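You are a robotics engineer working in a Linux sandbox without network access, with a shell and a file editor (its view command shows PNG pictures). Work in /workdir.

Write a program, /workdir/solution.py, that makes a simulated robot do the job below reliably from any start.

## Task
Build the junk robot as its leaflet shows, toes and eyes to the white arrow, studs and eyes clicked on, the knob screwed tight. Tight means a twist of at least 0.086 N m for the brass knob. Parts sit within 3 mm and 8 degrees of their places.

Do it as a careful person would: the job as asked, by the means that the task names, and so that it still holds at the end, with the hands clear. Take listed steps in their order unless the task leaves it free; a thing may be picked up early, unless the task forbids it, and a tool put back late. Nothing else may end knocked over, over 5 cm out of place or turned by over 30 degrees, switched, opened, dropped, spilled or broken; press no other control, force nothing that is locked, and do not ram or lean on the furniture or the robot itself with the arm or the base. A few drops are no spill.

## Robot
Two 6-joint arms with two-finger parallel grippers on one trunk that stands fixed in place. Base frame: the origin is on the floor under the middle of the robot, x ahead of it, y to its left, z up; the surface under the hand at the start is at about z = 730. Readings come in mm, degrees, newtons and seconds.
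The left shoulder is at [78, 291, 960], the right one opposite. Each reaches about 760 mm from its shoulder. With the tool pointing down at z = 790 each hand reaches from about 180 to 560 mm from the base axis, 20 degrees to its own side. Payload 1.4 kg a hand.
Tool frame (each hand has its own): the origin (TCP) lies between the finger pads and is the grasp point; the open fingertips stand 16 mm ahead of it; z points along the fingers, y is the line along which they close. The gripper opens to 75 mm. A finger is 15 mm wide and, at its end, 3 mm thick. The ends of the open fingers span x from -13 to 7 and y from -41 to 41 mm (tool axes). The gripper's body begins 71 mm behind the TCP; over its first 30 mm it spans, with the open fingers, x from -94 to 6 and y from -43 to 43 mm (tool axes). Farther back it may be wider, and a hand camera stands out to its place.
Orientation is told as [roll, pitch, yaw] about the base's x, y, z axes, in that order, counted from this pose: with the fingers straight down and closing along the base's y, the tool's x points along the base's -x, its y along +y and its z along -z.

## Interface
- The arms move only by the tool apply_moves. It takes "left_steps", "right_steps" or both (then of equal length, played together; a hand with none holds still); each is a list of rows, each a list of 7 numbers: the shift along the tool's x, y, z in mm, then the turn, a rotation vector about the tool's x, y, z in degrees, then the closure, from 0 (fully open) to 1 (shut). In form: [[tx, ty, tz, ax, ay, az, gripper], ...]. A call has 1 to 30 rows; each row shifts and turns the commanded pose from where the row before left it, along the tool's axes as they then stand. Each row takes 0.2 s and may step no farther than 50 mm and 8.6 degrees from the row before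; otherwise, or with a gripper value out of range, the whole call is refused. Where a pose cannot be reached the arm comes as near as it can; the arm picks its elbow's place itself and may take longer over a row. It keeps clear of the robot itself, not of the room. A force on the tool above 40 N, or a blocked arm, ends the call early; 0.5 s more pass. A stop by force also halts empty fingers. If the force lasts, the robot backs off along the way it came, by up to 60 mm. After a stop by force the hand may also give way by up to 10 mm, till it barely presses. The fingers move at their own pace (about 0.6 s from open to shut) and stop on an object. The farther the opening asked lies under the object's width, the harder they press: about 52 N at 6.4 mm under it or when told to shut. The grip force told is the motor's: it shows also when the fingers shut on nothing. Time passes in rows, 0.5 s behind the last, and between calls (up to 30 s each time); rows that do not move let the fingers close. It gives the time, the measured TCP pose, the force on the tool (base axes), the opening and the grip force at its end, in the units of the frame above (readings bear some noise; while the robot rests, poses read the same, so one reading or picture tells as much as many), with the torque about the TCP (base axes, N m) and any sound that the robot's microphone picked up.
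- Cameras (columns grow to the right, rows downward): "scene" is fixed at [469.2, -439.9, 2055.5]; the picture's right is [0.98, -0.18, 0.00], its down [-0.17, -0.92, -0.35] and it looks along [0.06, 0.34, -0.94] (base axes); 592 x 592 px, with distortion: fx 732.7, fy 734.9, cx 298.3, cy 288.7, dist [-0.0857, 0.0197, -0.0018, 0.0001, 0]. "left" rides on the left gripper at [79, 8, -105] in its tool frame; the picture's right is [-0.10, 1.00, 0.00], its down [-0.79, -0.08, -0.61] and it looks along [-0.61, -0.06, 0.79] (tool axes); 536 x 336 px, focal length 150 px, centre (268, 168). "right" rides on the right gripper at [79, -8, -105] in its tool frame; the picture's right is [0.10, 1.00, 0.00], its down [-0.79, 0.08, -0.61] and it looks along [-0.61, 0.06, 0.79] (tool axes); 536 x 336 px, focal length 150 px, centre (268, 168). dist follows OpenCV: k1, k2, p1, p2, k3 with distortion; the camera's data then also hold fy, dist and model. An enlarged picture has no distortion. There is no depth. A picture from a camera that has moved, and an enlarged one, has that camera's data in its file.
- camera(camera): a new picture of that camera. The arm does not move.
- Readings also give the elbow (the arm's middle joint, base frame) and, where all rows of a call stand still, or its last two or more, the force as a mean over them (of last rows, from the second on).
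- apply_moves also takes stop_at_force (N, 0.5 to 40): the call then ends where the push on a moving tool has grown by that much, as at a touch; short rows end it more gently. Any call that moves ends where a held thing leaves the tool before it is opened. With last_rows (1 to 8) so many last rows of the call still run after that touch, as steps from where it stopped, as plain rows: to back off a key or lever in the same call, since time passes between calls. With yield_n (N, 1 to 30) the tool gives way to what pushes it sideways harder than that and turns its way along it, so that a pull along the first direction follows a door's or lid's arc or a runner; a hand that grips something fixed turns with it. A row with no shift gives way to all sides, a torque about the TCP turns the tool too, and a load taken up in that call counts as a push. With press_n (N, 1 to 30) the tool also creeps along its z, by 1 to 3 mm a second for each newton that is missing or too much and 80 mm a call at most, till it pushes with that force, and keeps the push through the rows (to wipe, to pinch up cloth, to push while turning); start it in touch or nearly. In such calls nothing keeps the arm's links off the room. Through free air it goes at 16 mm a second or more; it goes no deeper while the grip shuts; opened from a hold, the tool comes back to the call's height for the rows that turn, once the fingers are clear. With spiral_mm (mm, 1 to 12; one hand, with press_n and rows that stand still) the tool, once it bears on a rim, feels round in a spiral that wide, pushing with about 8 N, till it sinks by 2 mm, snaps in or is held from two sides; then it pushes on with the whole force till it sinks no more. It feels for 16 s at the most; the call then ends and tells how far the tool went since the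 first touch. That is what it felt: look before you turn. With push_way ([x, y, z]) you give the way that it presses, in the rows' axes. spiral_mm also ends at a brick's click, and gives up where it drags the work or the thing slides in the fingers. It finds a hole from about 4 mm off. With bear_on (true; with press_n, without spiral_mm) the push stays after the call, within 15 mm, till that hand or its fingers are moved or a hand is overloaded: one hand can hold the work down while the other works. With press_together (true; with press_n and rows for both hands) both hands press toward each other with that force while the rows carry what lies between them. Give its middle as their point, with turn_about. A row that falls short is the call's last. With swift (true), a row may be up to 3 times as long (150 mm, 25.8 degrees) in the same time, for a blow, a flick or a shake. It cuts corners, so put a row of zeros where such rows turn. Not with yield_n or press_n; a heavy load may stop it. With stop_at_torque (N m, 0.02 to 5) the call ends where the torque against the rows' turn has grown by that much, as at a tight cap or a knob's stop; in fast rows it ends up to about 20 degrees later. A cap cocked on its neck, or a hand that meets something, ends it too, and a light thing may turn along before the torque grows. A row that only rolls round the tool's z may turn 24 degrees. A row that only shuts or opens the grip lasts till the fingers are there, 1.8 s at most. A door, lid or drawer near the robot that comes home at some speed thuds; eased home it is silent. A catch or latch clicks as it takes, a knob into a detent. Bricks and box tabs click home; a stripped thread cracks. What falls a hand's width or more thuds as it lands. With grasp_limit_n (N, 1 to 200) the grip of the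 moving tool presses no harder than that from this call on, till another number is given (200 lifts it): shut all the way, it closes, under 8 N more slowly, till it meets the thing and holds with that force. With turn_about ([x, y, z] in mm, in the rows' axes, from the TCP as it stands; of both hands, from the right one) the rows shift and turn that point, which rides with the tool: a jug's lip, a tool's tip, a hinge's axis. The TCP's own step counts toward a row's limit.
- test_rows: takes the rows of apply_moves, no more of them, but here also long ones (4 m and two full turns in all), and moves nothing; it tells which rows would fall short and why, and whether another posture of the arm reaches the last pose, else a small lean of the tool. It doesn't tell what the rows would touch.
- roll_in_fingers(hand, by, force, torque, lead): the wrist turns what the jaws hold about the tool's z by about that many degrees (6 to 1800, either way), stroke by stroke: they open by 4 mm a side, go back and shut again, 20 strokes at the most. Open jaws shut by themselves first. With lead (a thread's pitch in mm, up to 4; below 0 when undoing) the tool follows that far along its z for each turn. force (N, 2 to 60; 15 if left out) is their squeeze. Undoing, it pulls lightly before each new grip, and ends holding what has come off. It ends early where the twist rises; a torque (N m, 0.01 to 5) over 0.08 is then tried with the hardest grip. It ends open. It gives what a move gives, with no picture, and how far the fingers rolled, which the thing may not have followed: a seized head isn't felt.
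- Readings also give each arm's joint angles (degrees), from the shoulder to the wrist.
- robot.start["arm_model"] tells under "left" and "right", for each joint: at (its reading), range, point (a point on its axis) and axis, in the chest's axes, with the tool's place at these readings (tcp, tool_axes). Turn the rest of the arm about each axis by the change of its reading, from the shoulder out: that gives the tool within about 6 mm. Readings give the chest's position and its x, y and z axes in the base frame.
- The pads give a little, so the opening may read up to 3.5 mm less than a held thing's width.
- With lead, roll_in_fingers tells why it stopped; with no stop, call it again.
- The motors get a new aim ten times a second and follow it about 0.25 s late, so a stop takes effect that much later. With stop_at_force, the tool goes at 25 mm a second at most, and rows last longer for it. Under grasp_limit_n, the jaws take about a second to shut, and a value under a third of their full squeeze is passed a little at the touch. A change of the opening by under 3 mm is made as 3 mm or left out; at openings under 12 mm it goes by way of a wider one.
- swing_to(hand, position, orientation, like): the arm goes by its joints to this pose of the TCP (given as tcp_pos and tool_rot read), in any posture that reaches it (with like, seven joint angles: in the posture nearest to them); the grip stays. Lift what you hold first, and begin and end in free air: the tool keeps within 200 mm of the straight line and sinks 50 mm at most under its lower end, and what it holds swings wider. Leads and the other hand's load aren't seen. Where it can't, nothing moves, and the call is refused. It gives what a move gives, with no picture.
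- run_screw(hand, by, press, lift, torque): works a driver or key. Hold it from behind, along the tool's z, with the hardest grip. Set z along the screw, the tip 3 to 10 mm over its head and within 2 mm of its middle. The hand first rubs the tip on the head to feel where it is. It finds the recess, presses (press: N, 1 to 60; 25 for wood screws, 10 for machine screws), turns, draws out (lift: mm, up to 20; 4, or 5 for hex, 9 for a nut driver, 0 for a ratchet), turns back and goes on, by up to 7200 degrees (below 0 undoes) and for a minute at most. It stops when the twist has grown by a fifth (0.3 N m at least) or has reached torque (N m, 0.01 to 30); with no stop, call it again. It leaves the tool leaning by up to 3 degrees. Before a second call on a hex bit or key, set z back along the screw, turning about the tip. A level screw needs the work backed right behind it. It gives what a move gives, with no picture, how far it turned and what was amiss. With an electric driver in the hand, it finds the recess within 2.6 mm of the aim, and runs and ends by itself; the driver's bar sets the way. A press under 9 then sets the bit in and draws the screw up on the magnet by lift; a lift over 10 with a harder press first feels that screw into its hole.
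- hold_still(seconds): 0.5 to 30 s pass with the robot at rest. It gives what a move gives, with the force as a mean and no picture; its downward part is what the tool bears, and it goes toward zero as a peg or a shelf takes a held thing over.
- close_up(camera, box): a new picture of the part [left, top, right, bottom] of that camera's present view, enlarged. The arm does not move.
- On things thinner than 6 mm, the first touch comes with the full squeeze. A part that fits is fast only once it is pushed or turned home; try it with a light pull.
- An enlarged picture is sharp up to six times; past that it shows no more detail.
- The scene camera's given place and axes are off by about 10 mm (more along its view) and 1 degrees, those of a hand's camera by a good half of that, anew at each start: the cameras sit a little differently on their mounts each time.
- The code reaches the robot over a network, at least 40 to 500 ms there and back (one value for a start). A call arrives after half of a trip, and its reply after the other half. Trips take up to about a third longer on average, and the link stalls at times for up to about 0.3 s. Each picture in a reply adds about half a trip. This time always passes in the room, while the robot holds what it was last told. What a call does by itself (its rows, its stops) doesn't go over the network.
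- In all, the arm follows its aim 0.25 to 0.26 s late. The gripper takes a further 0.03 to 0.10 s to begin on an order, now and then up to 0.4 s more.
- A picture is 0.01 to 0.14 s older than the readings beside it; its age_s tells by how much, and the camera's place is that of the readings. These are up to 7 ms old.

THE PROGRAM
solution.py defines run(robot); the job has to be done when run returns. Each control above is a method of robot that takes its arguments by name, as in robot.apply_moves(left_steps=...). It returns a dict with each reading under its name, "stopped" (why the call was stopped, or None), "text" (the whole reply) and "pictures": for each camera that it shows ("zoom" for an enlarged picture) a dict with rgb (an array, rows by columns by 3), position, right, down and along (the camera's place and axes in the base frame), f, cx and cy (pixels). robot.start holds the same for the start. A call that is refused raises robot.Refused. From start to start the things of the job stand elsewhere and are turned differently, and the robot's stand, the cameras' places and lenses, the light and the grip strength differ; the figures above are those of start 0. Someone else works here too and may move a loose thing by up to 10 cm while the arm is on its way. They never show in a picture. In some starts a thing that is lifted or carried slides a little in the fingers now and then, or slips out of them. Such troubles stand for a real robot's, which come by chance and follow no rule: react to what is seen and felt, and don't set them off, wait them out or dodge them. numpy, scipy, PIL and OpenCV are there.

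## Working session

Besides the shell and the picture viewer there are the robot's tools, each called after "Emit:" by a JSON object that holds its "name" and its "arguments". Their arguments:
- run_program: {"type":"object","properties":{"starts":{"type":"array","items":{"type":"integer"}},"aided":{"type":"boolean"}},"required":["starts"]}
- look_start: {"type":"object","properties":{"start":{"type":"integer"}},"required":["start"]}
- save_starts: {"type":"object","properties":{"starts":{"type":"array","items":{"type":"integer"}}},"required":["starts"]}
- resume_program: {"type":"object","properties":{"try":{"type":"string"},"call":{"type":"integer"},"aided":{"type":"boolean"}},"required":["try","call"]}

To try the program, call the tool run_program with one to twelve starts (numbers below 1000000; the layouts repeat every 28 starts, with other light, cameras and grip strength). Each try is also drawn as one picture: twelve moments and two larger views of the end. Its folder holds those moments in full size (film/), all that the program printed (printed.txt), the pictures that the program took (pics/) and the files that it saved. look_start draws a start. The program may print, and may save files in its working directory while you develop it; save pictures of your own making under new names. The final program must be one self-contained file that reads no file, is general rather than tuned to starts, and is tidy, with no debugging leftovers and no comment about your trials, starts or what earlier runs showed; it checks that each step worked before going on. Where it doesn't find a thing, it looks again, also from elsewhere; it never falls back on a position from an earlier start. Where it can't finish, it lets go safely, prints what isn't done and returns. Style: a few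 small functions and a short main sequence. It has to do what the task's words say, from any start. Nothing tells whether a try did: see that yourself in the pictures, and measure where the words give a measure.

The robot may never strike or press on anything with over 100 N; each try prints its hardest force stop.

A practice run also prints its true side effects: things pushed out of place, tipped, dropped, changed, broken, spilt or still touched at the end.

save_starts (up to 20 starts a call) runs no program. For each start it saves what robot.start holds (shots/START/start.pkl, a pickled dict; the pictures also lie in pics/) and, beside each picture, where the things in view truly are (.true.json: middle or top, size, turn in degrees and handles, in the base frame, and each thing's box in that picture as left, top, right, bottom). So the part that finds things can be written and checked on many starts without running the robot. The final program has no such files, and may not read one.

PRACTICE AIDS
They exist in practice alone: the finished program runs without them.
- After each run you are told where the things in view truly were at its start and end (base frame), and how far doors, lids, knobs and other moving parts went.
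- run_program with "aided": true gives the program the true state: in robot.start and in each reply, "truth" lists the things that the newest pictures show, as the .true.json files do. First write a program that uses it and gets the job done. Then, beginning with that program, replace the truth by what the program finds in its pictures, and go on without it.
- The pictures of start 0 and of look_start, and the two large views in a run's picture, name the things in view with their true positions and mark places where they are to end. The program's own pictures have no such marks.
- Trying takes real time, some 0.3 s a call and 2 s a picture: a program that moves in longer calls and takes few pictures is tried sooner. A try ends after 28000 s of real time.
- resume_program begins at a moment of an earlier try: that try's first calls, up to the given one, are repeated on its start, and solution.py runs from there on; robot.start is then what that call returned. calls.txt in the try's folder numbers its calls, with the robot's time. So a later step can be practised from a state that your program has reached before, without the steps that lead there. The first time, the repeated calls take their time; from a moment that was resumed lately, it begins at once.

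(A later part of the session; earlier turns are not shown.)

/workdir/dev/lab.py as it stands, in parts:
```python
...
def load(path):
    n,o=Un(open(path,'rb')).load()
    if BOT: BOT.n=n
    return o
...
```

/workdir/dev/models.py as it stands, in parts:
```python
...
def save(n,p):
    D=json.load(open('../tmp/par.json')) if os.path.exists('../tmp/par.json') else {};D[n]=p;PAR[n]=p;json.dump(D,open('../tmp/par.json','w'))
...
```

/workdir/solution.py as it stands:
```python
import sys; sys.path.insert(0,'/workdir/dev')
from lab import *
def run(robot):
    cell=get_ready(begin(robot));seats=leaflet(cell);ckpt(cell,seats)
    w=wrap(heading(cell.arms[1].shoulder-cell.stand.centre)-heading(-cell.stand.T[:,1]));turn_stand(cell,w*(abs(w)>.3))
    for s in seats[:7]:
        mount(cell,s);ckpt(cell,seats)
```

```bash
cd /workdir/runs/017_start0/ov; cat /workdir/dev/mont.py | head -30; python3 - <<'P'
from PIL import Image
import glob
fs=[glob.glob(f'{n:04}_*')[0] for n in (117,120,256,259,274,277)]
ims=[Image.open(f) for f in fs]
W=ims[0].width;H=ims[0].height
o=Image.new('RGB',(W,H*len(ims)))
for i,m in enumerate(ims): o.paste(m,(0,i*H))
o.save('/workdir/tmp/m.png')
P
```

```text
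import sys
from PIL import Image
def mont(files,out,cols=3,scale=1.0):
    ims=[Image.open(f).convert('RGB') if isinstance(f,str) else Image.fromarray(f) for f in files]
    if scale!=1: ims=[i.resize((int(i.width*scale),int(i.height*scale)),Image.LANCZOS) for i in ims]
    w=max(i.width for i in ims);h=max(i.height for i in ims)
    rows=(len(ims)+cols-1)//cols
    M=Image.new('RGB',(w*cols,h*rows))
    for k,i in enumerate(ims): M.paste(i,((k%cols)*w,(k//cols)*h))
    M.save(out)
if __name__=='__main__':
    mont(sys.argv[4:],sys.argv[1],int(sys.argv[2]),float(sys.argv[3]))
```

View /workdir/tmp/m.png

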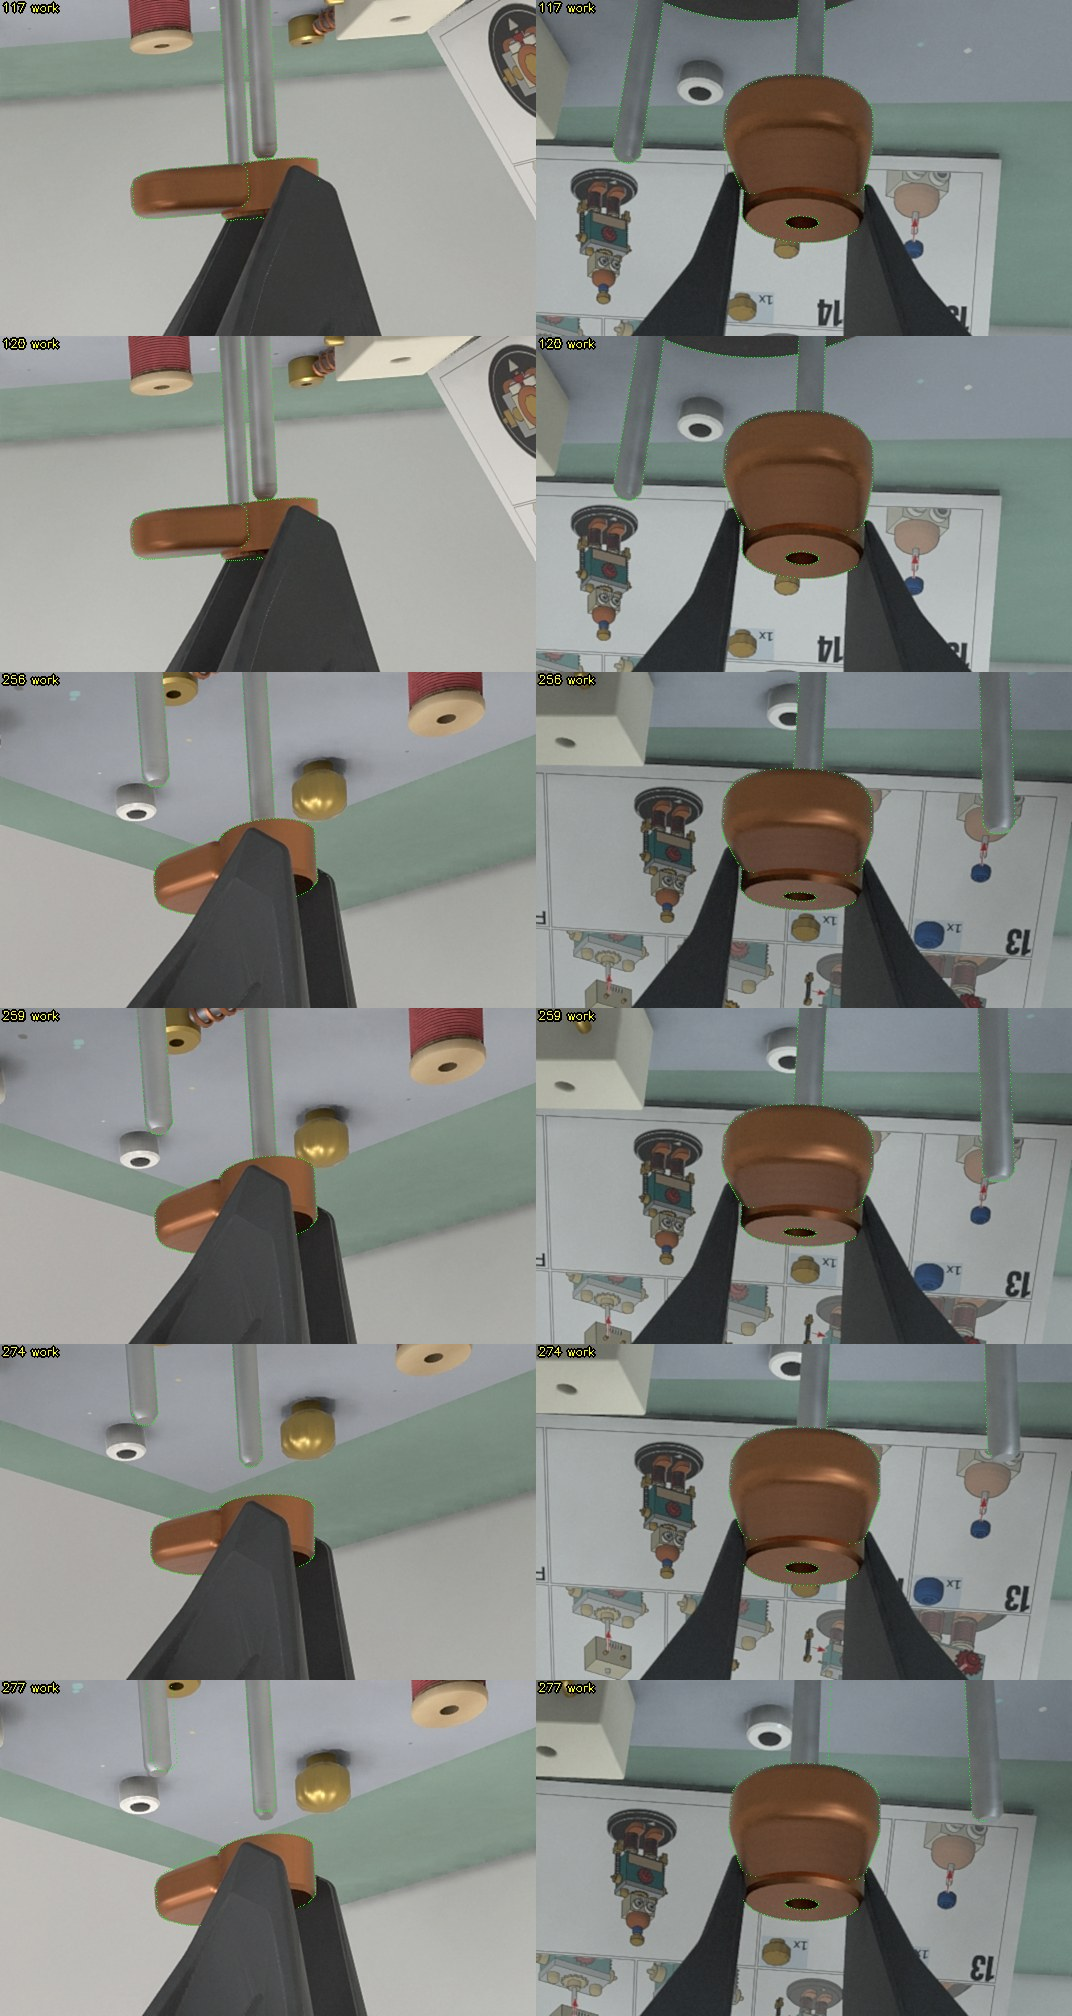

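```bash
cd /workdir/dev; cat > mv.py <<'P'
from lab import *
np.set_printoptions(precision=2,suppress=True,linewidth=200)
def moves(run):
    f=open(f'/workdir/runs/{run}/moves.pkl','rb');o=[]
    while 1:
        try:o.append(pickle.load(f))
        except EOFError: return o
if __name__=='__main__':
  a,b=map(int,sys.argv[2:4])
  for m in moves(sys.argv[1]):
    if a<=m['n']<=b:
        if m['by']=='glide': print(m['n'],m['side'][0],'G',len(m['cmd']),'want',(m['goal'][0]-m['q0'])/DEG,'miss',(m['q1']-m['goal'][0])/DEG,'lag',(m['cmd'][-2]-m['q1'])/DEG,m['f'])
        elif m['by']=='nudge' and len(sys.argv)>4: print(m['n'],m['side'][0],'N  want',(m['cmd'][1]-m['q0']-m['lead'].mean(0))/DEG,'got',(m['q1']-m['q0'])/DEG,'pulse',(m['cmd'][0]-m['q0'])/DEG,m['f'])
P
python3 mv.py 017_start0 77 300
```

```text
77 r G 33 want [-124.3   -58.58   13.51   44.71   59.32  -71.66] miss [ 0.28 -0.01 -0.07  0.18  0.07  0.07] lag [-0.53 -1.43  1.27  0.52  1.12 -0.95] [ 0.7 -0.1  0.3]
79 r G 33 want [124.42  48.89   9.24 -69.55  -1.58   4.74] miss [ 0.11  0.51  0.29 -0.23 -0.52  0.27] lag [ 0.17  0.96  0.94 -1.18 -1.08  0.89] [ 0.2 -0.3 -0.2]
80 r G 5 want [-0.13  1.72 -1.13 -1.17  0.53 -0.29] miss [ 0.08  0.06 -0.13 -0.01  0.3  -0.05] lag [-0.47  1.16 -1.07 -1.29  0.85 -0.87] [0.9 0.7 1. ]
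83 r G 7 want [-0.05  2.81  1.29 -4.4   0.12 -0.56] miss [-0.    0.11  0.49 -0.28  0.03 -0.17] lag [-0.1   1.08  0.59 -1.01  0.97 -0.73] [-0.9  0.7 -1.2]
85 r G 5 want [-0.02  1.23 -0.42 -1.11  0.02  0.06] miss [ 0.04 -0.01 -0.31  0.32 -0.05 -0.06] lag [-0.14  1.14 -0.82 -1.47 -0.13  0.17] [-0.1  1.6  0.4]
88 r G 8 want [ 0.   -4.28 -1.03  5.31 -0.    0.  ] miss [ 0.    0.19  0.25 -0.14  0.02  0.01] lag [-0.11 -1.62 -1.39  0.76 -0.2   0.09] [ 0.9  1.7 -0.1]
90 l G 29 want [-101.97   32.13   25.92  -99.52  -14.98    4.33] miss [ 0.2   0.37  0.37  0.41 -0.5   0.3 ] lag [-0.38  0.93  0.67 -1.6  -0.69  0.66] [-1.3  0.8  0.1]
92 r G 43 want [-11.25  25.16 -68.39  43.    -2.41   3.32] miss [-0.07 -0.12  0.92 -0.96 -0.37  0.3 ] lag [-0.36  1.25 -2.18 -0.19 -0.97  0.73] [ 2.6  1.7 -1.2]
93 r G 5 want [ 0.01  1.91 -2.23  0.46  0.4  -0.35] miss [-0.05 -0.24  0.14 -0.09 -0.03  0.06] lag [-0.04  1.43 -1.7   0.78  1.01 -0.87] [-1.8 -2.2 -0.9]
99 r G 6 want [ 0.17  0.07  1.62 -1.5  -0.36 -0.49] miss [-0.15 -0.15  0.17  0.36 -0.08  0.21] lag [ 0.37  0.04  0.67 -1.21 -1.08 -1.05] [-0.3 -0.8 -0.7]
118 r G 6 want [0.   0.59 0.   0.   0.   0.  ] miss [-0.06 -0.7   0.32 -0.22  0.13 -0.05] lag [ 0.01  2.01 -0.75  0.07 -0.19  0.02] [-0.5  0.3 -0.4]
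121 r G 6 want [ 0.    0.49 -3.13  2.64 -0.    0.  ] miss [-0.01 -0.39  0.65 -0.55 -0.03 -0.03] lag [-0.04  1.71 -2.28  1.28 -0.03 -0.  ] [-3.2 -2.4 -0.8]
124 r G 5 want [ 0.24 -0.67  2.62 -1.9  -0.51 -0.43] miss [-0.14  0.08  0.97 -0.57  0.39 -0.22] lag [ 0.44 -1.61 -0.21 -0.46 -1.5  -0.72] [-0.3  0.1 -1.2]
138 r G 6 want [0.   0.72 0.   0.   0.   0.  ] miss [ 0.07 -0.34  0.22 -0.18 -0.04 -0.  ] lag [-0.08  1.66 -0.8   0.18 -0.12  0.02] [ 0.4  1.1 -0.5]
141 r G 6 want [-0.    0.43 -3.04  2.6   0.   -0.  ] miss [-0.04 -0.39  0.12 -0.44 -0.01  0.  ] lag [ 0.03  1.7  -1.75  1.17 -0.15  0.02] [ 0.5 -0.3 -1.2]
144 r G 8 want [  0.1    6.31 -11.8    9.97   0.48  -2.42] miss [-0.07 -0.38 -0.21  0.   -0.04  0.05] lag [ 0.44  1.69 -1.43  0.73  1.04 -0.89] [-2.2 -1.8  0.6]
187 r G 6 want [0.   0.51 0.   0.   0.   0.  ] miss [ 0.04  0.04 -0.2   0.05 -0.09  0.05] lag [-0.04  1.46 -0.34 -0.05 -0.05 -0.04] [-4.  -3.1 -1.7]
190 r G 24 want [  0.23   1.75  14.36 -16.74  -0.58  -0.1 ] miss [-0.1  -0.13 -0.44  0.43  0.22  0.09] lag [ 0.5   1.63  0.9  -1.17 -1.53 -0.09] [-1.7  0.   0. ]
193 r G 6 want [ 0.03  0.5   0.77 -1.3   0.06 -0.24] miss [-0.06 -0.19 -0.3   0.51  0.09 -0.04] lag [ 0.06  1.69  0.76 -1.25 -0.23 -0.82] [0.4 1.5 0.1]
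197 r G 14 want [  0.11 -11.08   0.92  10.19  -0.05   0.1 ] miss [-0.1   0.21 -0.25 -0.39  0.02 -0.11] lag [ 0.5  -1.79 -1.28  1.12 -0.16  0.11] [-1.8 -1.2 -0.2]
199 r G 41 want [-113.08  -77.99   60.68   24.55    1.87   -3.63] miss [ 0.09 -0.37 -0.88  0.25  0.   -0.01] lag [-0.48 -1.31  1.34  0.67  1.02 -0.85] [0.4 1.2 0.5]
200 l G 19 want [ -4.64  36.88 -49.78  80.36   8.8  -48.71] miss [ 0.2  -0.34 -0.51  0.12 -0.07  0.16] lag [-0.48  1.46 -0.97  0.83  0.99 -0.94] [-1.1 -0.4  0.8]
203 l G 8 want [-0.22  2.73  1.43 -3.03 -0.78  1.13] miss [-0.12 -0.48  0.52 -0.55  0.24 -0.22] lag [-0.26  1.77  0.33 -0.85 -1.17  1.03] [-1.2  1.4  0.2]
205 l G 5 want [ 0.14  1.34 -0.22 -0.62 -0.23 -0.01] miss [-0.01 -0.17  0.22 -0.28  0.23 -0.03] lag [ 0.28  1.7  -1.45 -0.85 -1.28  0.06] [-1.2  0.1 -0.2]
207 l G 8 want [-0.   -3.06 -0.98  4.04  0.   -0.  ] miss [ 0.02  0.83  0.17 -0.36 -0.05  0.09] lag [-0.04 -1.67 -1.4   1.25 -0.   -0.06] [ 2.2 -1.4 -1.8]
209 l G 26 want [-16.69 -10.18  18.33 -10.2    9.58  87.65] miss [ 0.01  0.39  0.28 -0.21 -0.18 -0.01] lag [-0.33 -1.53  0.31 -0.91  1.13  0.93] [ 0.4  0.3 -1.5]
212 l G 8 want [-0.09  2.19  0.24 -3.23  0.13 -1.  ] miss [ 0.01  0.13 -0.15  0.29 -0.07 -0.04] lag [-0.04  1.4   0.59 -1.31  1.11 -0.82] [-0.6  0.2  0.1]
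214 l G 9 want [ 3.06 -7.36  3.68  3.44  0.22  3.06] miss [-0.34  0.07 -0.19  0.51  0.15 -0.27] lag [ 0.62 -1.41  0.63  0.57  0.89  1.2 ] [-0.6 -0.1 -0.6]
217 l G 40 want [120.58 -55.3    1.49  29.05  -2.78 -46.04] miss [ 0.15 -0.56 -0.38 -0.15 -0.26  0.14] lag [ 0.29 -0.81  0.93 -0.86 -0.8  -1.  ] [-0.7 -0.5 -0.2]
219 r G 39 want [131.81  56.66   1.42 -75.53   7.15  -6.9 ] miss [-0.13 -0.21  0.42  1.13  0.43 -0.08] lag [ 0.59  1.71  0.33 -1.87  0.59 -0.78] [-0.7 -0.7 -1.9]
220 r G 6 want [ 0.33  2.37 -1.77 -1.97 -0.54  0.23] miss [-0.23  0.08  0.05  0.07  0.05 -0.21] lag [ 0.75  1.52 -1.46 -1.11 -1.35  1.08] [-1.   0.  -0.7]
223 r G 6 want [ 0.63  2.2   1.29 -3.97 -0.31  0.73] miss [-0.1   0.27  0.02  0.13 -0.04 -0.15] lag [ 0.73  1.29  0.52 -1.2  -1.29  1.13] [ 0.9  1.1 -0.5]
225 r G 5 want [ 0.17  0.93  0.1  -1.46  0.24 -0.02] miss [ 0.03 -0.01 -0.03 -0.    0.01  0.05] lag [ 0.63  1.43  0.56 -1.13  0.79  0.07] [ 1.4  0.8 -0.3]
227 r G 8 want [ 0.   -4.02 -0.71  4.73  0.    0.  ] miss [-0.03  0.19  0.42 -0.41 -0.   -0.04] lag [ 0.14 -1.68 -1.85  1.21 -0.25  0.16] [ 0.2 -0.1 -0.8]
230 l G 37 want [-82.45  59.08 -35.47 -26.   -59.45  60.24] miss [ 0.1   0.94 -0.17  1.04  0.52  0.95] lag [-0.42 -2.03  0.91 -1.98 -1.45  0.11] [ 1.1  0.4 -0.6]
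232 r G 32 want [-23.28  11.05 -44.46  32.79  -7.13  10.09] miss [-0.17  0.44  0.21 -0.08 -0.21  0.12] lag [-0.27 -2.03  0.33 -1.06 -1.1   0.93] [ 2.3  1.2 -1.1]
233 r G 5 want [ 0.18  1.52 -1.84 -0.27  0.2  -0.12] miss [-0.05 -0.19 -0.01  0.06  0.03  0.1 ] lag [ 0.71  1.61 -1.63 -1.16  0.78 -0.92] [-0.2  0.1 -0.4]
239 r G 6 want [-0.24  0.85  0.35 -0.86  0.19 -1.31] miss [ 0.05  0.34 -0.41  0.38 -0.26  0.1 ] lag [-0.4   1.18  0.84 -1.51  1.05 -0.97] [-3.2 -2.2 -1.9]
257 r G 6 want [0.   0.68 0.   0.   0.   0.  ] miss [-0.03 -0.42 -0.02 -0.05  0.03 -0.02] lag [ 0.17  1.76 -0.48 -0.11 -0.17  0.06] [ 2.5  1.7 -0.3]
260 r G 6 want [ 0.   -0.03 -2.23  2.26 -0.    0.  ] miss [ 0.03 -0.03 -0.41  0.54 -0.02  0.03] lag [ 0.11 -0.2  -1.22  0.46 -0.13  0.01] [-0.4  0.  -0.7]
263 r G 5 want [-0.11 -0.66  2.78 -2.59  0.52 -0.34] miss [ 0.09  0.41  0.22 -0.17 -0.14 -0.15] lag [-0.47 -2.22  0.41 -1.15  1.06 -0.76] [ 0.4  0.2 -0.7]
269 r G 6 want [0.   0.58 0.   0.   0.   0.  ] miss [ 0.08 -0.2  -0.09  0.1   0.03 -0.  ] lag [ 0.04  1.54 -0.47 -0.22 -0.14  0.08] [-1.6 -1.  -0.7]
272 r G 6 want [-0.   -0.04 -2.21  2.25  0.   -0.  ] miss [-0.01  0.   -0.67  0.47 -0.   -0.01] lag [ 0.12 -0.33 -0.96  0.53 -0.11  0.09] [ 1.5  0.3 -0.2]
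275 r G 8 want [-0.28  3.68 -7.    7.37  1.87 -3.08] miss [-0.12 -0.44  0.44 -0.2   0.3  -0.03] lag [-0.3   1.79 -2.08  1.2   0.69 -0.81] [-2.2 -1.3 -1.1]
```

```bash
cd /workdir/dev; python3 mv.py 017_start0 100 190 1 | grep " N "
```

```text
102 r N  want [ 0.    0.51 -0.   -0.82  0.45  0.  ] got [-0.05  0.39 -0.03 -0.93  0.51  0.  ] pulse [-0.05  3.52 -0.44 -3.45  2.14 -0.03] [-0.6 -1.9  0.7]
103 r N  want [ 0.    0.13 -0.    0.12  0.09  0.  ] got [-0.04  0.16 -0.01  0.24  0.07 -0.01] pulse [-0.05  2.91 -0.44  1.87  1.35 -0.03] [3.6 3.1 0.4]
104 r N  want [ 0.    0.   -0.   -0.11  0.14  0.  ] got [-0.06  0.07 -0.16 -0.03  0.12 -0.06] pulse [-0.05 -0.11 -0.44 -1.94  1.48 -0.03] [ 0.5  1.5 -0.1]
105 r N  want [ 0.    0.   -0.    0.05  0.22  0.  ] got [-0.02 -0.11  0.23  0.07  0.13  0.  ] pulse [-0.05 -0.11 -0.44  1.58  1.67 -0.03] [-0.2  0.2  0. ]
106 r N  want [ 0.    0.   -0.   -0.22  0.14  0.  ] got [-0.01  0.13 -0.28 -0.08  0.23  0.06] pulse [-0.05 -0.11 -0.44 -2.25  1.61 -0.03] [-0.9 -0.5 -0.4]
107 r N  want [ 0.   -0.   -0.    0.11 -0.07  0.  ] got [ 0.01 -0.01  0.06  0.26 -0.01 -0.06] pulse [-0.05 -0.11 -0.44  1.68 -1.49 -0.03] [-0.5 -1.3 -1.6]
108 r N  want [ 0.   -0.   -0.   -0.2  -0.06  0.  ] got [-0.02 -0.05  0.06 -0.52 -0.    0.03] pulse [-0.05 -0.11 -0.44 -2.38 -1.54 -0.03] [3.  2.5 0.4]
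109 r N  want [ 0.   -0.   -0.    0.26  0.    0.  ] got [-0.   -0.02  0.08  0.14  0.03  0.01] pulse [-0.05 -0.11 -0.44  1.8  -0.06 -0.03] [1.7 2.4 0.8]
112 r N  want [ 0.   -0.   -0.   -0.   -0.37  0.  ] got [ 0.01  0.02  0.    0.02 -0.3   0.01] pulse [-0.05 -0.11 -0.44 -0.15 -2.23 -0.03] [-0.3  0.2 -0.3]
115 r N  want [ 0.   -0.   -0.   -0.   -0.17  0.  ] got [ 0.01  0.03 -0.08  0.08 -0.2   0.01] pulse [-0.05 -0.11 -0.44 -0.15 -1.91 -0.03] [-0.6 -1.  -1.4]
127 r N  want [ 0.   -0.   -0.25 -0.41  0.4   0.  ] got [ 0.03 -0.01 -0.54 -0.38  0.23  0.04] pulse [-0.01 -0.13 -3.18 -2.27  1.93  0.02] [1.  0.9 0.8]
128 r N  want [0.   0.16 0.   0.21 0.07 0.  ] got [-0.04  0.1   0.05  0.63  0.16 -0.07] pulse [-0.01  2.89 -0.59  1.99  1.48  0.02] [-2.5 -2.8 -1.6]
129 r N  want [ 0.    0.    0.   -0.46  0.06  0.  ] got [-0.01 -0.03  0.02 -0.3   0.02  0.06] pulse [-0.01 -0.13 -0.59 -2.4   1.34  0.02] [-2.7 -1.8 -0.1]
130 r N  want [ 0.   -0.    0.   -0.18  0.06  0.  ] got [ 0.04  0.02 -0.07 -0.45 -0.08 -0.  ] pulse [-0.01 -0.13 -0.59 -2.03  1.39  0.02] [ 0.2  0.5 -1.3]
131 r N  want [ 0.    0.    0.    0.32 -0.    0.  ] got [-0.04 -0.04 -0.04  0.39 -0.05 -0.01] pulse [-0.01 -0.13 -0.59  1.81 -0.15  0.02] [ 3.1  3.  -0.2]
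132 r N  want [0.   0.11 0.   0.   0.17 0.  ] got [-0.06  0.08 -0.08  0.08  0.24 -0.05] pulse [-0.01  2.87 -0.59 -0.01  1.78  0.02] [2.4 2.3 0.1]
133 r N  want [0.   0.   0.   0.   0.13 0.  ] got [ 0.01 -0.08  0.14 -0.08  0.09  0.01] pulse [-0.01 -0.13 -0.59 -0.01  1.62  0.02] [-0.4 -0.6 -0.9]
134 r N  want [ 0.    0.    0.   -0.07 -0.    0.  ] got [-0.02  0.03 -0.07  0.04  0.01 -0.02] pulse [-0.01 -0.13 -0.59 -1.5  -0.15  0.02] [ 0.9  0.8 -0.8]
135 r N  want [ 0.   -0.    0.   -0.05  0.06  0.  ] got [ 0.03  0.03 -0.08  0.05 -0.02  0.03] pulse [-0.01 -0.13 -0.59 -1.6   1.52  0.02] [1.5 1.  0.8]
147 r N  want [ 0.    0.96 -0.   -0.    0.41  0.  ] got [ 0.04  1.46 -0.01  0.02  0.43 -0.  ] pulse [ 0.    4.38 -0.54 -0.01  2.32  0.01] [-4.8 -3.4 -1.3]
148 r N  want [ 0.   -0.49 -0.   -0.05 -0.14  0.  ] got [ 0.   -0.07 -0.84  0.21 -0.05 -0.02] pulse [ 0.   -3.63 -0.54 -1.72 -1.89  0.01] [-3.8 -3.1 -1.1]
149 r N  want [ 0.   -0.   -0.    0.34 -0.09  0.  ] got [-0.02 -0.06 -0.15  0.43 -0.32  0.08] pulse [ 0.   -0.04 -0.54  1.77 -1.91  0.01] [-5.1 -4.5 -2.2]
150 r N  want [ 0.    0.12 -0.   -0.    0.26  0.  ] got [-0.06  0.3  -0.6   0.19  0.32 -0.06] pulse [ 0.    2.61 -0.54 -0.01  2.    0.01] [-0.2 -0.3 -1.3]
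151 r N  want [ 0.   -0.    0.24  0.1   0.15  0.  ] got [-0.06 -0.04  0.94 -0.2   0.18 -0.03] pulse [ 0.   -0.04  2.04  1.18  1.7   0.01] [-0.3 -0.3 -1.5]
152 r N  want [ 0.   -0.3  -0.   -0.19  0.17  0.  ] got [-0.02 -0.44 -0.45 -0.13  0.19  0.04] pulse [ 0.   -3.54 -0.54 -2.3   1.7   0.01] [ 3.3  1.9 -0.1]
153 r N  want [ 0.    0.36 -0.    0.25  0.    0.  ] got [ 0.03 -0.09  0.28  0.31  0.07 -0.05] pulse [ 0.    2.88 -0.54  1.78 -0.14  0.01] [-1.4 -1.4 -0.9]
154 r N  want [ 0.    0.31 -0.   -0.25 -0.13  0.  ] got [ 0.03  0.22 -0.18 -0.22 -0.23  0.02] pulse [ 0.    3.09 -0.54 -2.5  -1.71  0.01] [-4.5 -2.8 -0.9]
155 r N  want [ 0.    0.18 -0.    0.1   0.    0.  ] got [-0.04  0.    0.08  0.01  0.02 -0.03] pulse [ 0.    2.94 -0.54  1.4  -0.14  0.01] [-2.1 -1.2 -1.7]
156 r N  want [ 0.    0.14 -0.   -0.    0.1   0.  ] got [-0.01  0.05 -0.09  0.04  0.06  0.08] pulse [ 0.    3.08 -0.54 -0.01  1.54  0.01] [1.3 1.1 0. ]
157 r N  want [ 0.    0.14 -0.    0.05  0.    0.  ] got [-0.02  0.15  0.9  -0.64 -0.06 -0.  ] pulse [ 0.    3.18 -0.54  1.4  -0.14  0.01] [4.9 5.2 0.3]
158 r N  want [ 0.   -0.46 -0.    0.05  0.16  0.  ] got [-0.06 -0.59  0.84 -0.46  0.11 -0.06] pulse [ 0.   -3.68 -0.54  1.7   1.71  0.01] [-1.2 -0.6 -1.1]
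159 r N  want [ 0.   -0.28 -0.   -0.12  0.23  0.  ] got [ 0.    0.14 -0.39 -0.16  0.07 -0.01] pulse [ 0.   -3.17 -0.54 -2.26  1.91  0.01] [ 0.5  1.6 -0.2]
160 r N  want [ 0.   -0.23 -0.    0.33  0.15  0.  ] got [ 0.03 -0.1   0.16  0.22  0.31  0.03] pulse [ 0.   -3.37 -0.54  2.56  1.95  0.01] [3.6 3.2 0. ]
163 r N  want [ 0.   -0.28 -0.   -0.08 -0.46  0.  ] got [-0.02 -0.15  0.27 -0.19 -0.4  -0.02] pulse [ 0.   -3.62 -0.54 -2.15 -2.26  0.01] [ 0.6  1.4 -0.8]
164 r N  want [ 0.   -0.25 -0.   -0.1   0.    0.  ] got [-0.04 -0.6   0.29 -0.59  0.01  0.02] pulse [ 0.   -3.72 -0.54 -2.06 -0.14  0.01] [-1.8 -1.  -0.6]
165 r N  want [ 0.    0.2  -0.    0.27  0.11  0.  ] got [ 0.    0.14  0.05  0.71  0.11 -0.05] pulse [ 0.    3.3  -0.54  2.56  1.67  0.01] [-4.3 -2.9 -1.9]
166 r N  want [ 0.   -0.   -0.   -0.47  0.    0.  ] got [ 0.03  0.11 -0.31  0.   -0.03  0.02] pulse [ 0.   -0.04 -0.54 -2.39 -0.14  0.01] [-0.7 -1.  -1.3]
167 r N  want [ 0.   -0.   -0.   -0.24  0.    0.  ] got [-0.02 -0.04 -0.   -0.36 -0.07  0.06] pulse [ 0.   -0.04 -0.54 -2.23 -0.14  0.01] [-0.1  0.2  0. ]
168 r N  want [ 0.   -0.   -0.    0.12  0.    0.  ] got [ 0.02 -0.04  0.01  0.22  0.05 -0.06] pulse [ 0.   -0.04 -0.54  1.88 -0.14  0.01] [3.4 1.7 0.5]
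169 r N  want [ 0.    0.15 -0.   -0.12  0.    0.  ] got [-0.02  0.47  0.06 -0.13  0.04 -0.01] pulse [ 0.    3.28 -0.54 -1.84 -0.14  0.01] [ 0.1 -0.4 -0.5]
170 r N  want [ 0.   -0.35 -0.   -0.    0.    0.  ] got [ 0.   -0.23 -0.53  0.06 -0.09  0.06] pulse [ 0.   -3.51 -0.54 -0.01 -0.14  0.01] [-5.  -2.6 -1.6]
171 r N  want [ 0.   -0.    0.28  0.09  0.    0.  ] got [-0.02  0.08  0.44  0.28  0.11 -0.08] pulse [ 0.   -0.04  1.72  1.7  -0.14  0.01] [-2.  -1.4 -1.7]
172 r N  want [ 0.   -0.   -0.32 -0.06  0.    0.  ] got [ 0.01 -0.25 -1.12 -0.03 -0.05  0.04] pulse [ 0.   -0.04 -2.91 -1.71 -0.14  0.01] [-6.4 -5.  -1.8]
173 r N  want [ 0.    0.64 -0.    0.56  0.    0.  ] got [-0.03  1.17 -0.62  1.06 -0.03 -0.06] pulse [ 0.    3.86 -0.54  2.42 -0.14  0.01] [ 1.3  1.8 -0.1]
174 r N  want [ 0.   -0.22 -0.   -0.    0.19  0.  ] got [-0.03  0.   -0.05  0.02  0.37  0.06] pulse [ 0.   -3.4  -0.54 -0.01  1.84  0.01] [-2.8 -1.2 -2. ]
175 r N  want [ 0.   -0.2  -0.   -0.   -0.09  0.  ] got [-0.01 -0.2  -0.77  0.18 -0.05 -0.03] pulse [ 0.   -3.63 -0.54 -0.01 -1.59  0.01] [-4.9 -3.  -0.9]
176 r N  want [ 0.    0.38 -0.    0.35  0.    0.  ] got [ 0.05  0.82 -0.49  0.67 -0.01 -0.01] pulse [ 0.    2.95 -0.54  1.59 -0.14  0.01] [-2.8 -1.  -2.4]
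179 r N  want [ 0.   -0.16 -0.    0.17 -0.17  0.  ] got [-0.   -0.12  0.15 -0.12 -0.11 -0.01] pulse [ 0.   -3.53 -0.54  1.02 -1.81  0.01] [ 1.1  2.  -0.2]
180 r N  want [ 0.   -0.   -0.    0.16  0.    0.  ] got [ 0.04  0.03 -0.02  0.09 -0.01  0.04] pulse [ 0.   -0.04 -0.54  1.3  -0.14  0.01] [-2.  -0.9 -0.2]
181 r N  want [ 0.   -0.   -0.    0.09 -0.18  0.  ] got [-0.03  0.05 -0.21  0.57 -0.16 -0.01] pulse [ 0.   -0.04 -0.54  1.24 -1.9   0.01] [-0.5 -0.5 -1.2]
182 r N  want [ 0.   -0.   -0.   -0.32  0.07  0.  ] got [-0.01 -0.01 -0.02 -0.97  0.09  0.05] pulse [ 0.   -0.04 -0.54 -2.27  1.39  0.01] [ 1.9  0.7 -0.1]
183 r N  want [ 0.   -0.   -0.    0.66  0.    0.  ] got [-0.   -0.15  0.36  0.09  0.02  0.01] pulse [ 0.   -0.04 -0.54  2.   -0.14  0.01] [-3.1 -1.8 -1.4]
184 r N  want [ 0.   -0.   -0.    0.32  0.    0.  ] got [-0.01  0.06 -0.19  0.53 -0.03 -0.08] pulse [ 0.   -0.04 -0.54  1.61 -0.14  0.01] [-0.2  0.2 -1. ]
```

```bash
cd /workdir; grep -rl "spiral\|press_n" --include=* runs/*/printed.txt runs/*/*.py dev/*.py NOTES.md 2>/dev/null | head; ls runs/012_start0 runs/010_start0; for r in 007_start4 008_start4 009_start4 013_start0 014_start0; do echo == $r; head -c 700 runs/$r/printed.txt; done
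```

```text
runs/010_start0:
calls.txt
film
film.png
log.pkl
pics
printed.txt
solution.py

runs/012_start0:
calls.txt
ck139.pkl
ck184.pkl
film
film.png
log.pkl
ov
pics
printed.txt
solution.py
== 007_start4
Traceback (most recent call last):
  File "solution.py", line 44, in run
    az=rad+daz;R=Rz(az)@Ry(-np.radians(58))@DOWN
                                            ^^^^
NameError: name 'DOWN' is not defined
== 008_start4
Traceback (most recent call last):
  File "solution.py", line 52, in run
    out['parts'].append((name,s,r,C,robot.close_up(camera=s,box=[*map(int,u-w),*map(int,u+w)])['pictures']['zoom']))
                                    ~~~~~~~~~~~~~~^^^^^^^^^^^^^^^^^^^^^^^^^^^^^^^^^^^^^^^^^^^^
Refus== 009_start4
stopped in row 11 (right hand): the arm was blocked (hand on something outside); the commanded pose is now the measured one
Traceback (most recent call last):
  File "solution.py", line 52, in run
    out['parts'].append((name,s,r,C,robot.close_up(camera=s,box=[*map(int,np.clip(u-w,0,[536,336])),*map(int,np.clip(u+w,0,[536,336]))])['pictures']['zoom']))
['stopped', 'text', 'clock', 'left_tcp_pos', 'left_tool_rot', 'left_contact_force', 'left_moment', 'left_finger_gap', 'left_grasp_force', 'left_joint angles', 'left_elbow', 'right_tcp_pos', 'right_tool_rot', 'right_contact_force', 'right_moment', 'right_finger_gap', 'right_grasp_force', 'right_joint angles', 'right_elbow', "right joints allow a turn about the tool's z of", 'chest position', 'chest axes', 'truth', 'pictures', 'arm_model'] []
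[-0.01  0.04  0.   -0.04  0.01 -0.01]
[ 0.04  0.05 -0.03 -0.02 -0.02  0.04]
[(np.float64(0.34530317422089807), array([ 585.07, -182.07,  753.93])), (np.float64(0.34434241599082416), array([ 585.81, -181.71,  752.4 ])), (np.float64(0.3368591988173528), arr== 014_start0
#150 found brass knob 0.51 [ 585.55 -182.09  753.05] 0.0
#155   sees 0.72 0.82 [-0.05 -0.21  0.   -0.    0.   -0.35]
#157   sees 0.68 0.82 [-0.63  0.36  0.   -0.    0.   -0.1 ]
#159   trim 1 [-0.45  0.51 -0.57]
#160   gap 43.8 44 [ 0.1 -1.   0. ]
#162 -15 [-1.04  0.51 -0.33 -0.08 -0.32  1.34] [-1.6 -1.1 -0.7] [0.01, -0.18, 0.09] 43.5
#163 -30 [-1.77  1.3  -0.21 -0.38  0.07  1.61] [-0.6 -1.9  0.9] [0.0, -0.03, 0.24] 43.5
#164 -45 [-1.65  0.75 -0.16 -0.43  0.24  1.25] [0.  0.8 0.7] [0.01, -0.04, 0.16] 43.5
#165 10 [-2.38  0.26 -9.42 -0.34  0.53  0.91] [ 2.9  2.6 -3. ] [-0.24, 0.03, 0.07] 43.5
#167 20 [ -4.43  -0.3  -18.73  -0.35   1.13   0.33] [ 3.2  2.9 -4. ] [-0.04, -0.1, 0.02] 43.5
#169 30 
```

```bash
cd /workdir/dev; python3 mv.py 017_start4 77 94 1; ls ../runs/017_start4/ov | head -20; cd ../runs/017_start4; python3 ../../dev/mont.py /workdir/tmp/m.png 2 1 ov/0084* ov/0095* $(ls pics/*left.png | sed -n '1p'); ls pics | sed -n '150,175p'
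```

```text
77 r G 41 want [-122.02  -68.51   34.74   34.05   29.93  -47.59] miss [-0.53 -0.65  0.69 -0.34  0.28 -0.5 ] lag [ 0.23 -0.5   0.33 -0.86  0.7  -0.29] [ 0.9  1.  -0.4]
79 l G 33 want [-95.53  76.94 -43.76  -9.94  -0.03  23.67] miss [-0.16  0.26 -0.4   0.27 -0.66  0.25] lag [-0.1   1.09 -1.62  0.88  0.64  0.52] [-1.1 -0.2 -0.4]
80 l G 8 want [ 1.13 -4.56  8.34 -3.91  0.66  0.72] miss [-0.15  1.02 -0.08 -0.29  0.17  0.04] lag [ 0.18 -1.89  1.01 -0.75  0.74  0.61] [ 0.4  0.3 -0.7]
83 l G 6 want [ 0.15  0.28  1.84 -2.91 -0.04 -0.11] miss [-0.15 -0.23  0.56 -0.17 -0.06 -0.27] lag [ 0.26  1.44  0.4  -0.72 -0.   -0.88] [-2.   1.3 -0.5]
85 l G 5 want [ 0.15  0.97 -0.18 -0.91 -0.03  0.29] miss [-0.12  0.44 -1.24  0.01  0.07 -0.15] lag [ 0.31  0.89 -0.58 -0.81 -0.12  0.78] [ 2.5 -1.8  0.1]
86 l N  want [ 0.    0.    0.5   0.71  0.25 -0.  ] got [ 0.    0.13  0.35  1.5   0.26 -0.04] pulse [-0.    0.08  2.53  3.23  1.74 -0.2 ] [-3.   0.6 -0.9]
87 l N  want [ 0.    0.   -0.   -0.63  0.   -0.  ] got [-0.04 -0.09 -0.16 -1.09  0.04 -0.01] pulse [-0.    0.08 -0.57 -2.86 -0.06 -0.2 ] [ 1.6 -0.8 -0.2]
88 l N  want [ 0.    0.    0.26  0.35  0.   -0.  ] got [-0.06 -0.03  1.34  0.34 -0.    0.01] pulse [-0.    0.08  2.23  2.11 -0.06 -0.2 ] [-1.   0.1 -0.2]
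89 l N  want [ 0.    0.   -1.03  0.    0.18 -0.  ] got [ 0.08  0.05 -0.93 -0.36  0.3   0.01] pulse [-0.    0.08 -4.27  0.11  1.6  -0.2 ] [ 2.   0.1 -0.2]
90 l N  want [ 0.   -0.11 -0.    0.22 -0.29 -0.  ] got [ 0.08 -0.2   0.15 -0.06 -0.49 -0.02] pulse [-0.   -2.74 -0.57  1.87 -1.95 -0.2 ] [ 0.9 -1.5 -0.4]
93 l G 55 want [  8.65  -4.65   8.71  -3.95  -1.04 -86.77] miss [ -5.64   5.63 -10.87   4.74   3.04  67.1 ] lag [  5.82  -6.79  11.56  -5.55  -3.98 -68.12] [0.2 2.2 0.2]
0081_hand.jpg
0082_see.jpg
0084_see.jpg
0095_see.jpg
0099_hand.jpg
0100_see.jpg
0102_see.jpg
```

View /workdir/tmp/m.png

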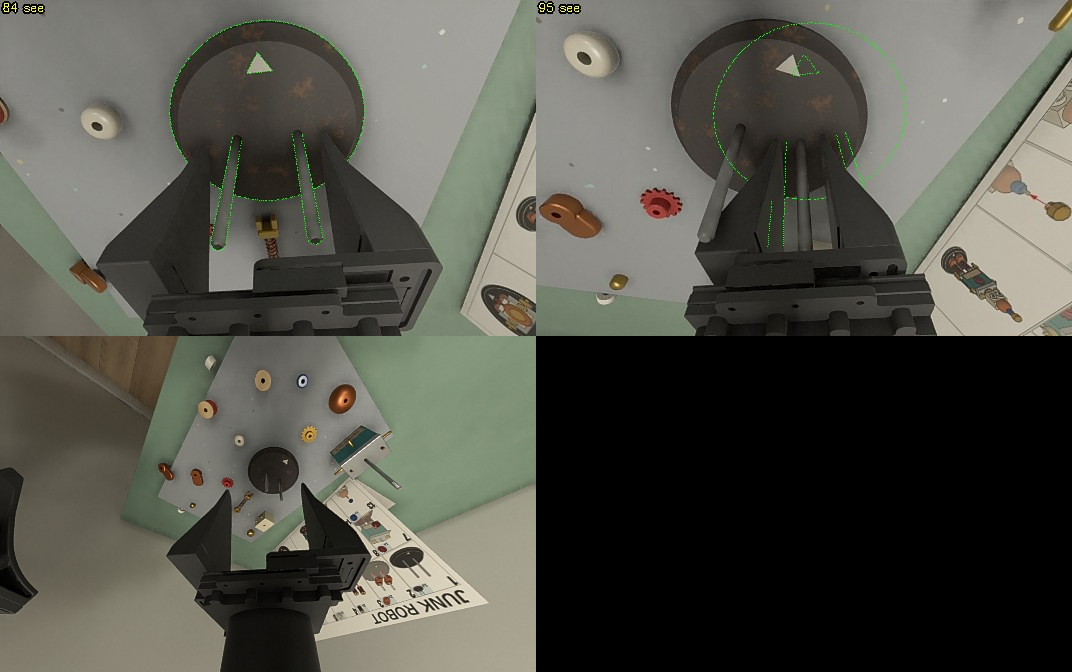

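```bash
cd /workdir; cat runs/014_start0/solution.py; cat runs/014_start0/printed.txt | tail -8; cd dev; python3 - <<'P'
from mv import *
for m in moves('017_start4'):
    if m['n'] in (91,93): print(m['stopped'],m['m'],m['o']); print((m['cmd']-m['q0'])[:16]/DEG)
P
```

```text
import sys; sys.path.insert(0,'/workdir/dev')
from lab import *
def run(robot):
    cell,seats=resume(robot,'012_start0/ck139.pkl')
    recognise(cell,[survey(cell)])
    stand=cell.parts[0]
    STAND.grips=[((0,0,28),44,[0])]
    G=[(g.cost+crowding(cell,g,stand.T,stand),g) for g in grips(cell,STAND,stand.T)]
    c,g=min(G,key=lambda x:x[0])
    arm=g.arm;pick(cell,g,stand);arm.grip(0,grasp_limit_n=200)
    T0=arm.T;c=stand.T[:3,3]
    for d in (-15,-30,-45):
        goal=about(c,Z*d*DEG)@T0
        r=arm.glide(arm.line(goal),10,False);log(d,twist(goal,arm.T)/spread(1,1),arm.force,r[arm.side+'_moment'],arm.gap)
    T0=goal
    for d in (10,20,30,40,10,0):
        goal=shift(Z*d)@T0
        r=arm.glide(arm.line(goal),10,False);log(d,twist(goal,arm.T)/spread(1,1),arm.force,r[arm.side+'_moment'],arm.gap)
        snap('st',cell,[arm.camera.view(stand.centre,90)],[stand])
    print(r['text'])
    let_go(cell,arm,None);park(cell,arm)
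right_moment: [0.26, 0.14, 0.14]
right_finger_gap: 43.5
right_grasp_force: 50.3
right_joint angles: [41.9, 54.5, 0.0, 78.6, 10.6, 117.8, 35.6]
right_elbow: [235.0, -143.0, 1113.0]
right joints allow a turn about the tool's z of: [80.0, -150.0]
chest position: [-0.2, -0.2, 960.2]
chest axes: [[1.0, 0.0, 0.0002], [0.0, 1.0, 0.0001], [-0.0002, -0.0001, 1.0]]
None [0.11, -0.1, 0.0] {'grasp_limit_n': 25}
[[-0.08  0.17 -0.72  0.39  0.14 -0.18]]
stopped in row 13 (left hand): the held thing left the tool; the commanded pose is now the measured one [-0.01, 0.01, 0.0] {}
[[  0.09   0.71  -1.19   0.56  -0.06  -0.61]
 [  0.38   1.45  -2.04   1.14  -0.07  -2.81]
 [  0.58   1.57  -2.26   1.26  -0.09  -4.6 ]
 [  0.77   1.68  -2.49   1.38  -0.11  -6.39]
 [  0.97   1.8   -2.71   1.5   -0.13  -8.18]
 [  1.17   1.92  -2.93   1.63  -0.14  -9.98]
 [  1.36   2.04  -3.15   1.75  -1.04 -11.77]
 [  1.57   2.09  -3.25   1.81  -1.06 -13.55]
 [  1.77   2.14  -3.35   1.87  -1.08 -15.33]
 [  1.98   2.2   -3.45   1.93  -1.1  -17.12]
 [  2.18   2.25  -3.55   1.99  -1.12 -18.9 ]
 [  2.39   2.3   -3.65   2.05  -1.14 -20.68]
 [  2.59   2.35  -3.75   2.11  -1.16 -22.46]
 [  2.8    2.34  -3.73   2.11  -1.18 -24.25]
 [  3.01   2.33  -3.7    2.1   -1.21 -26.03]
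 [  3.21   2.31  -3.68   2.1   -1.23 -27.81]]
```

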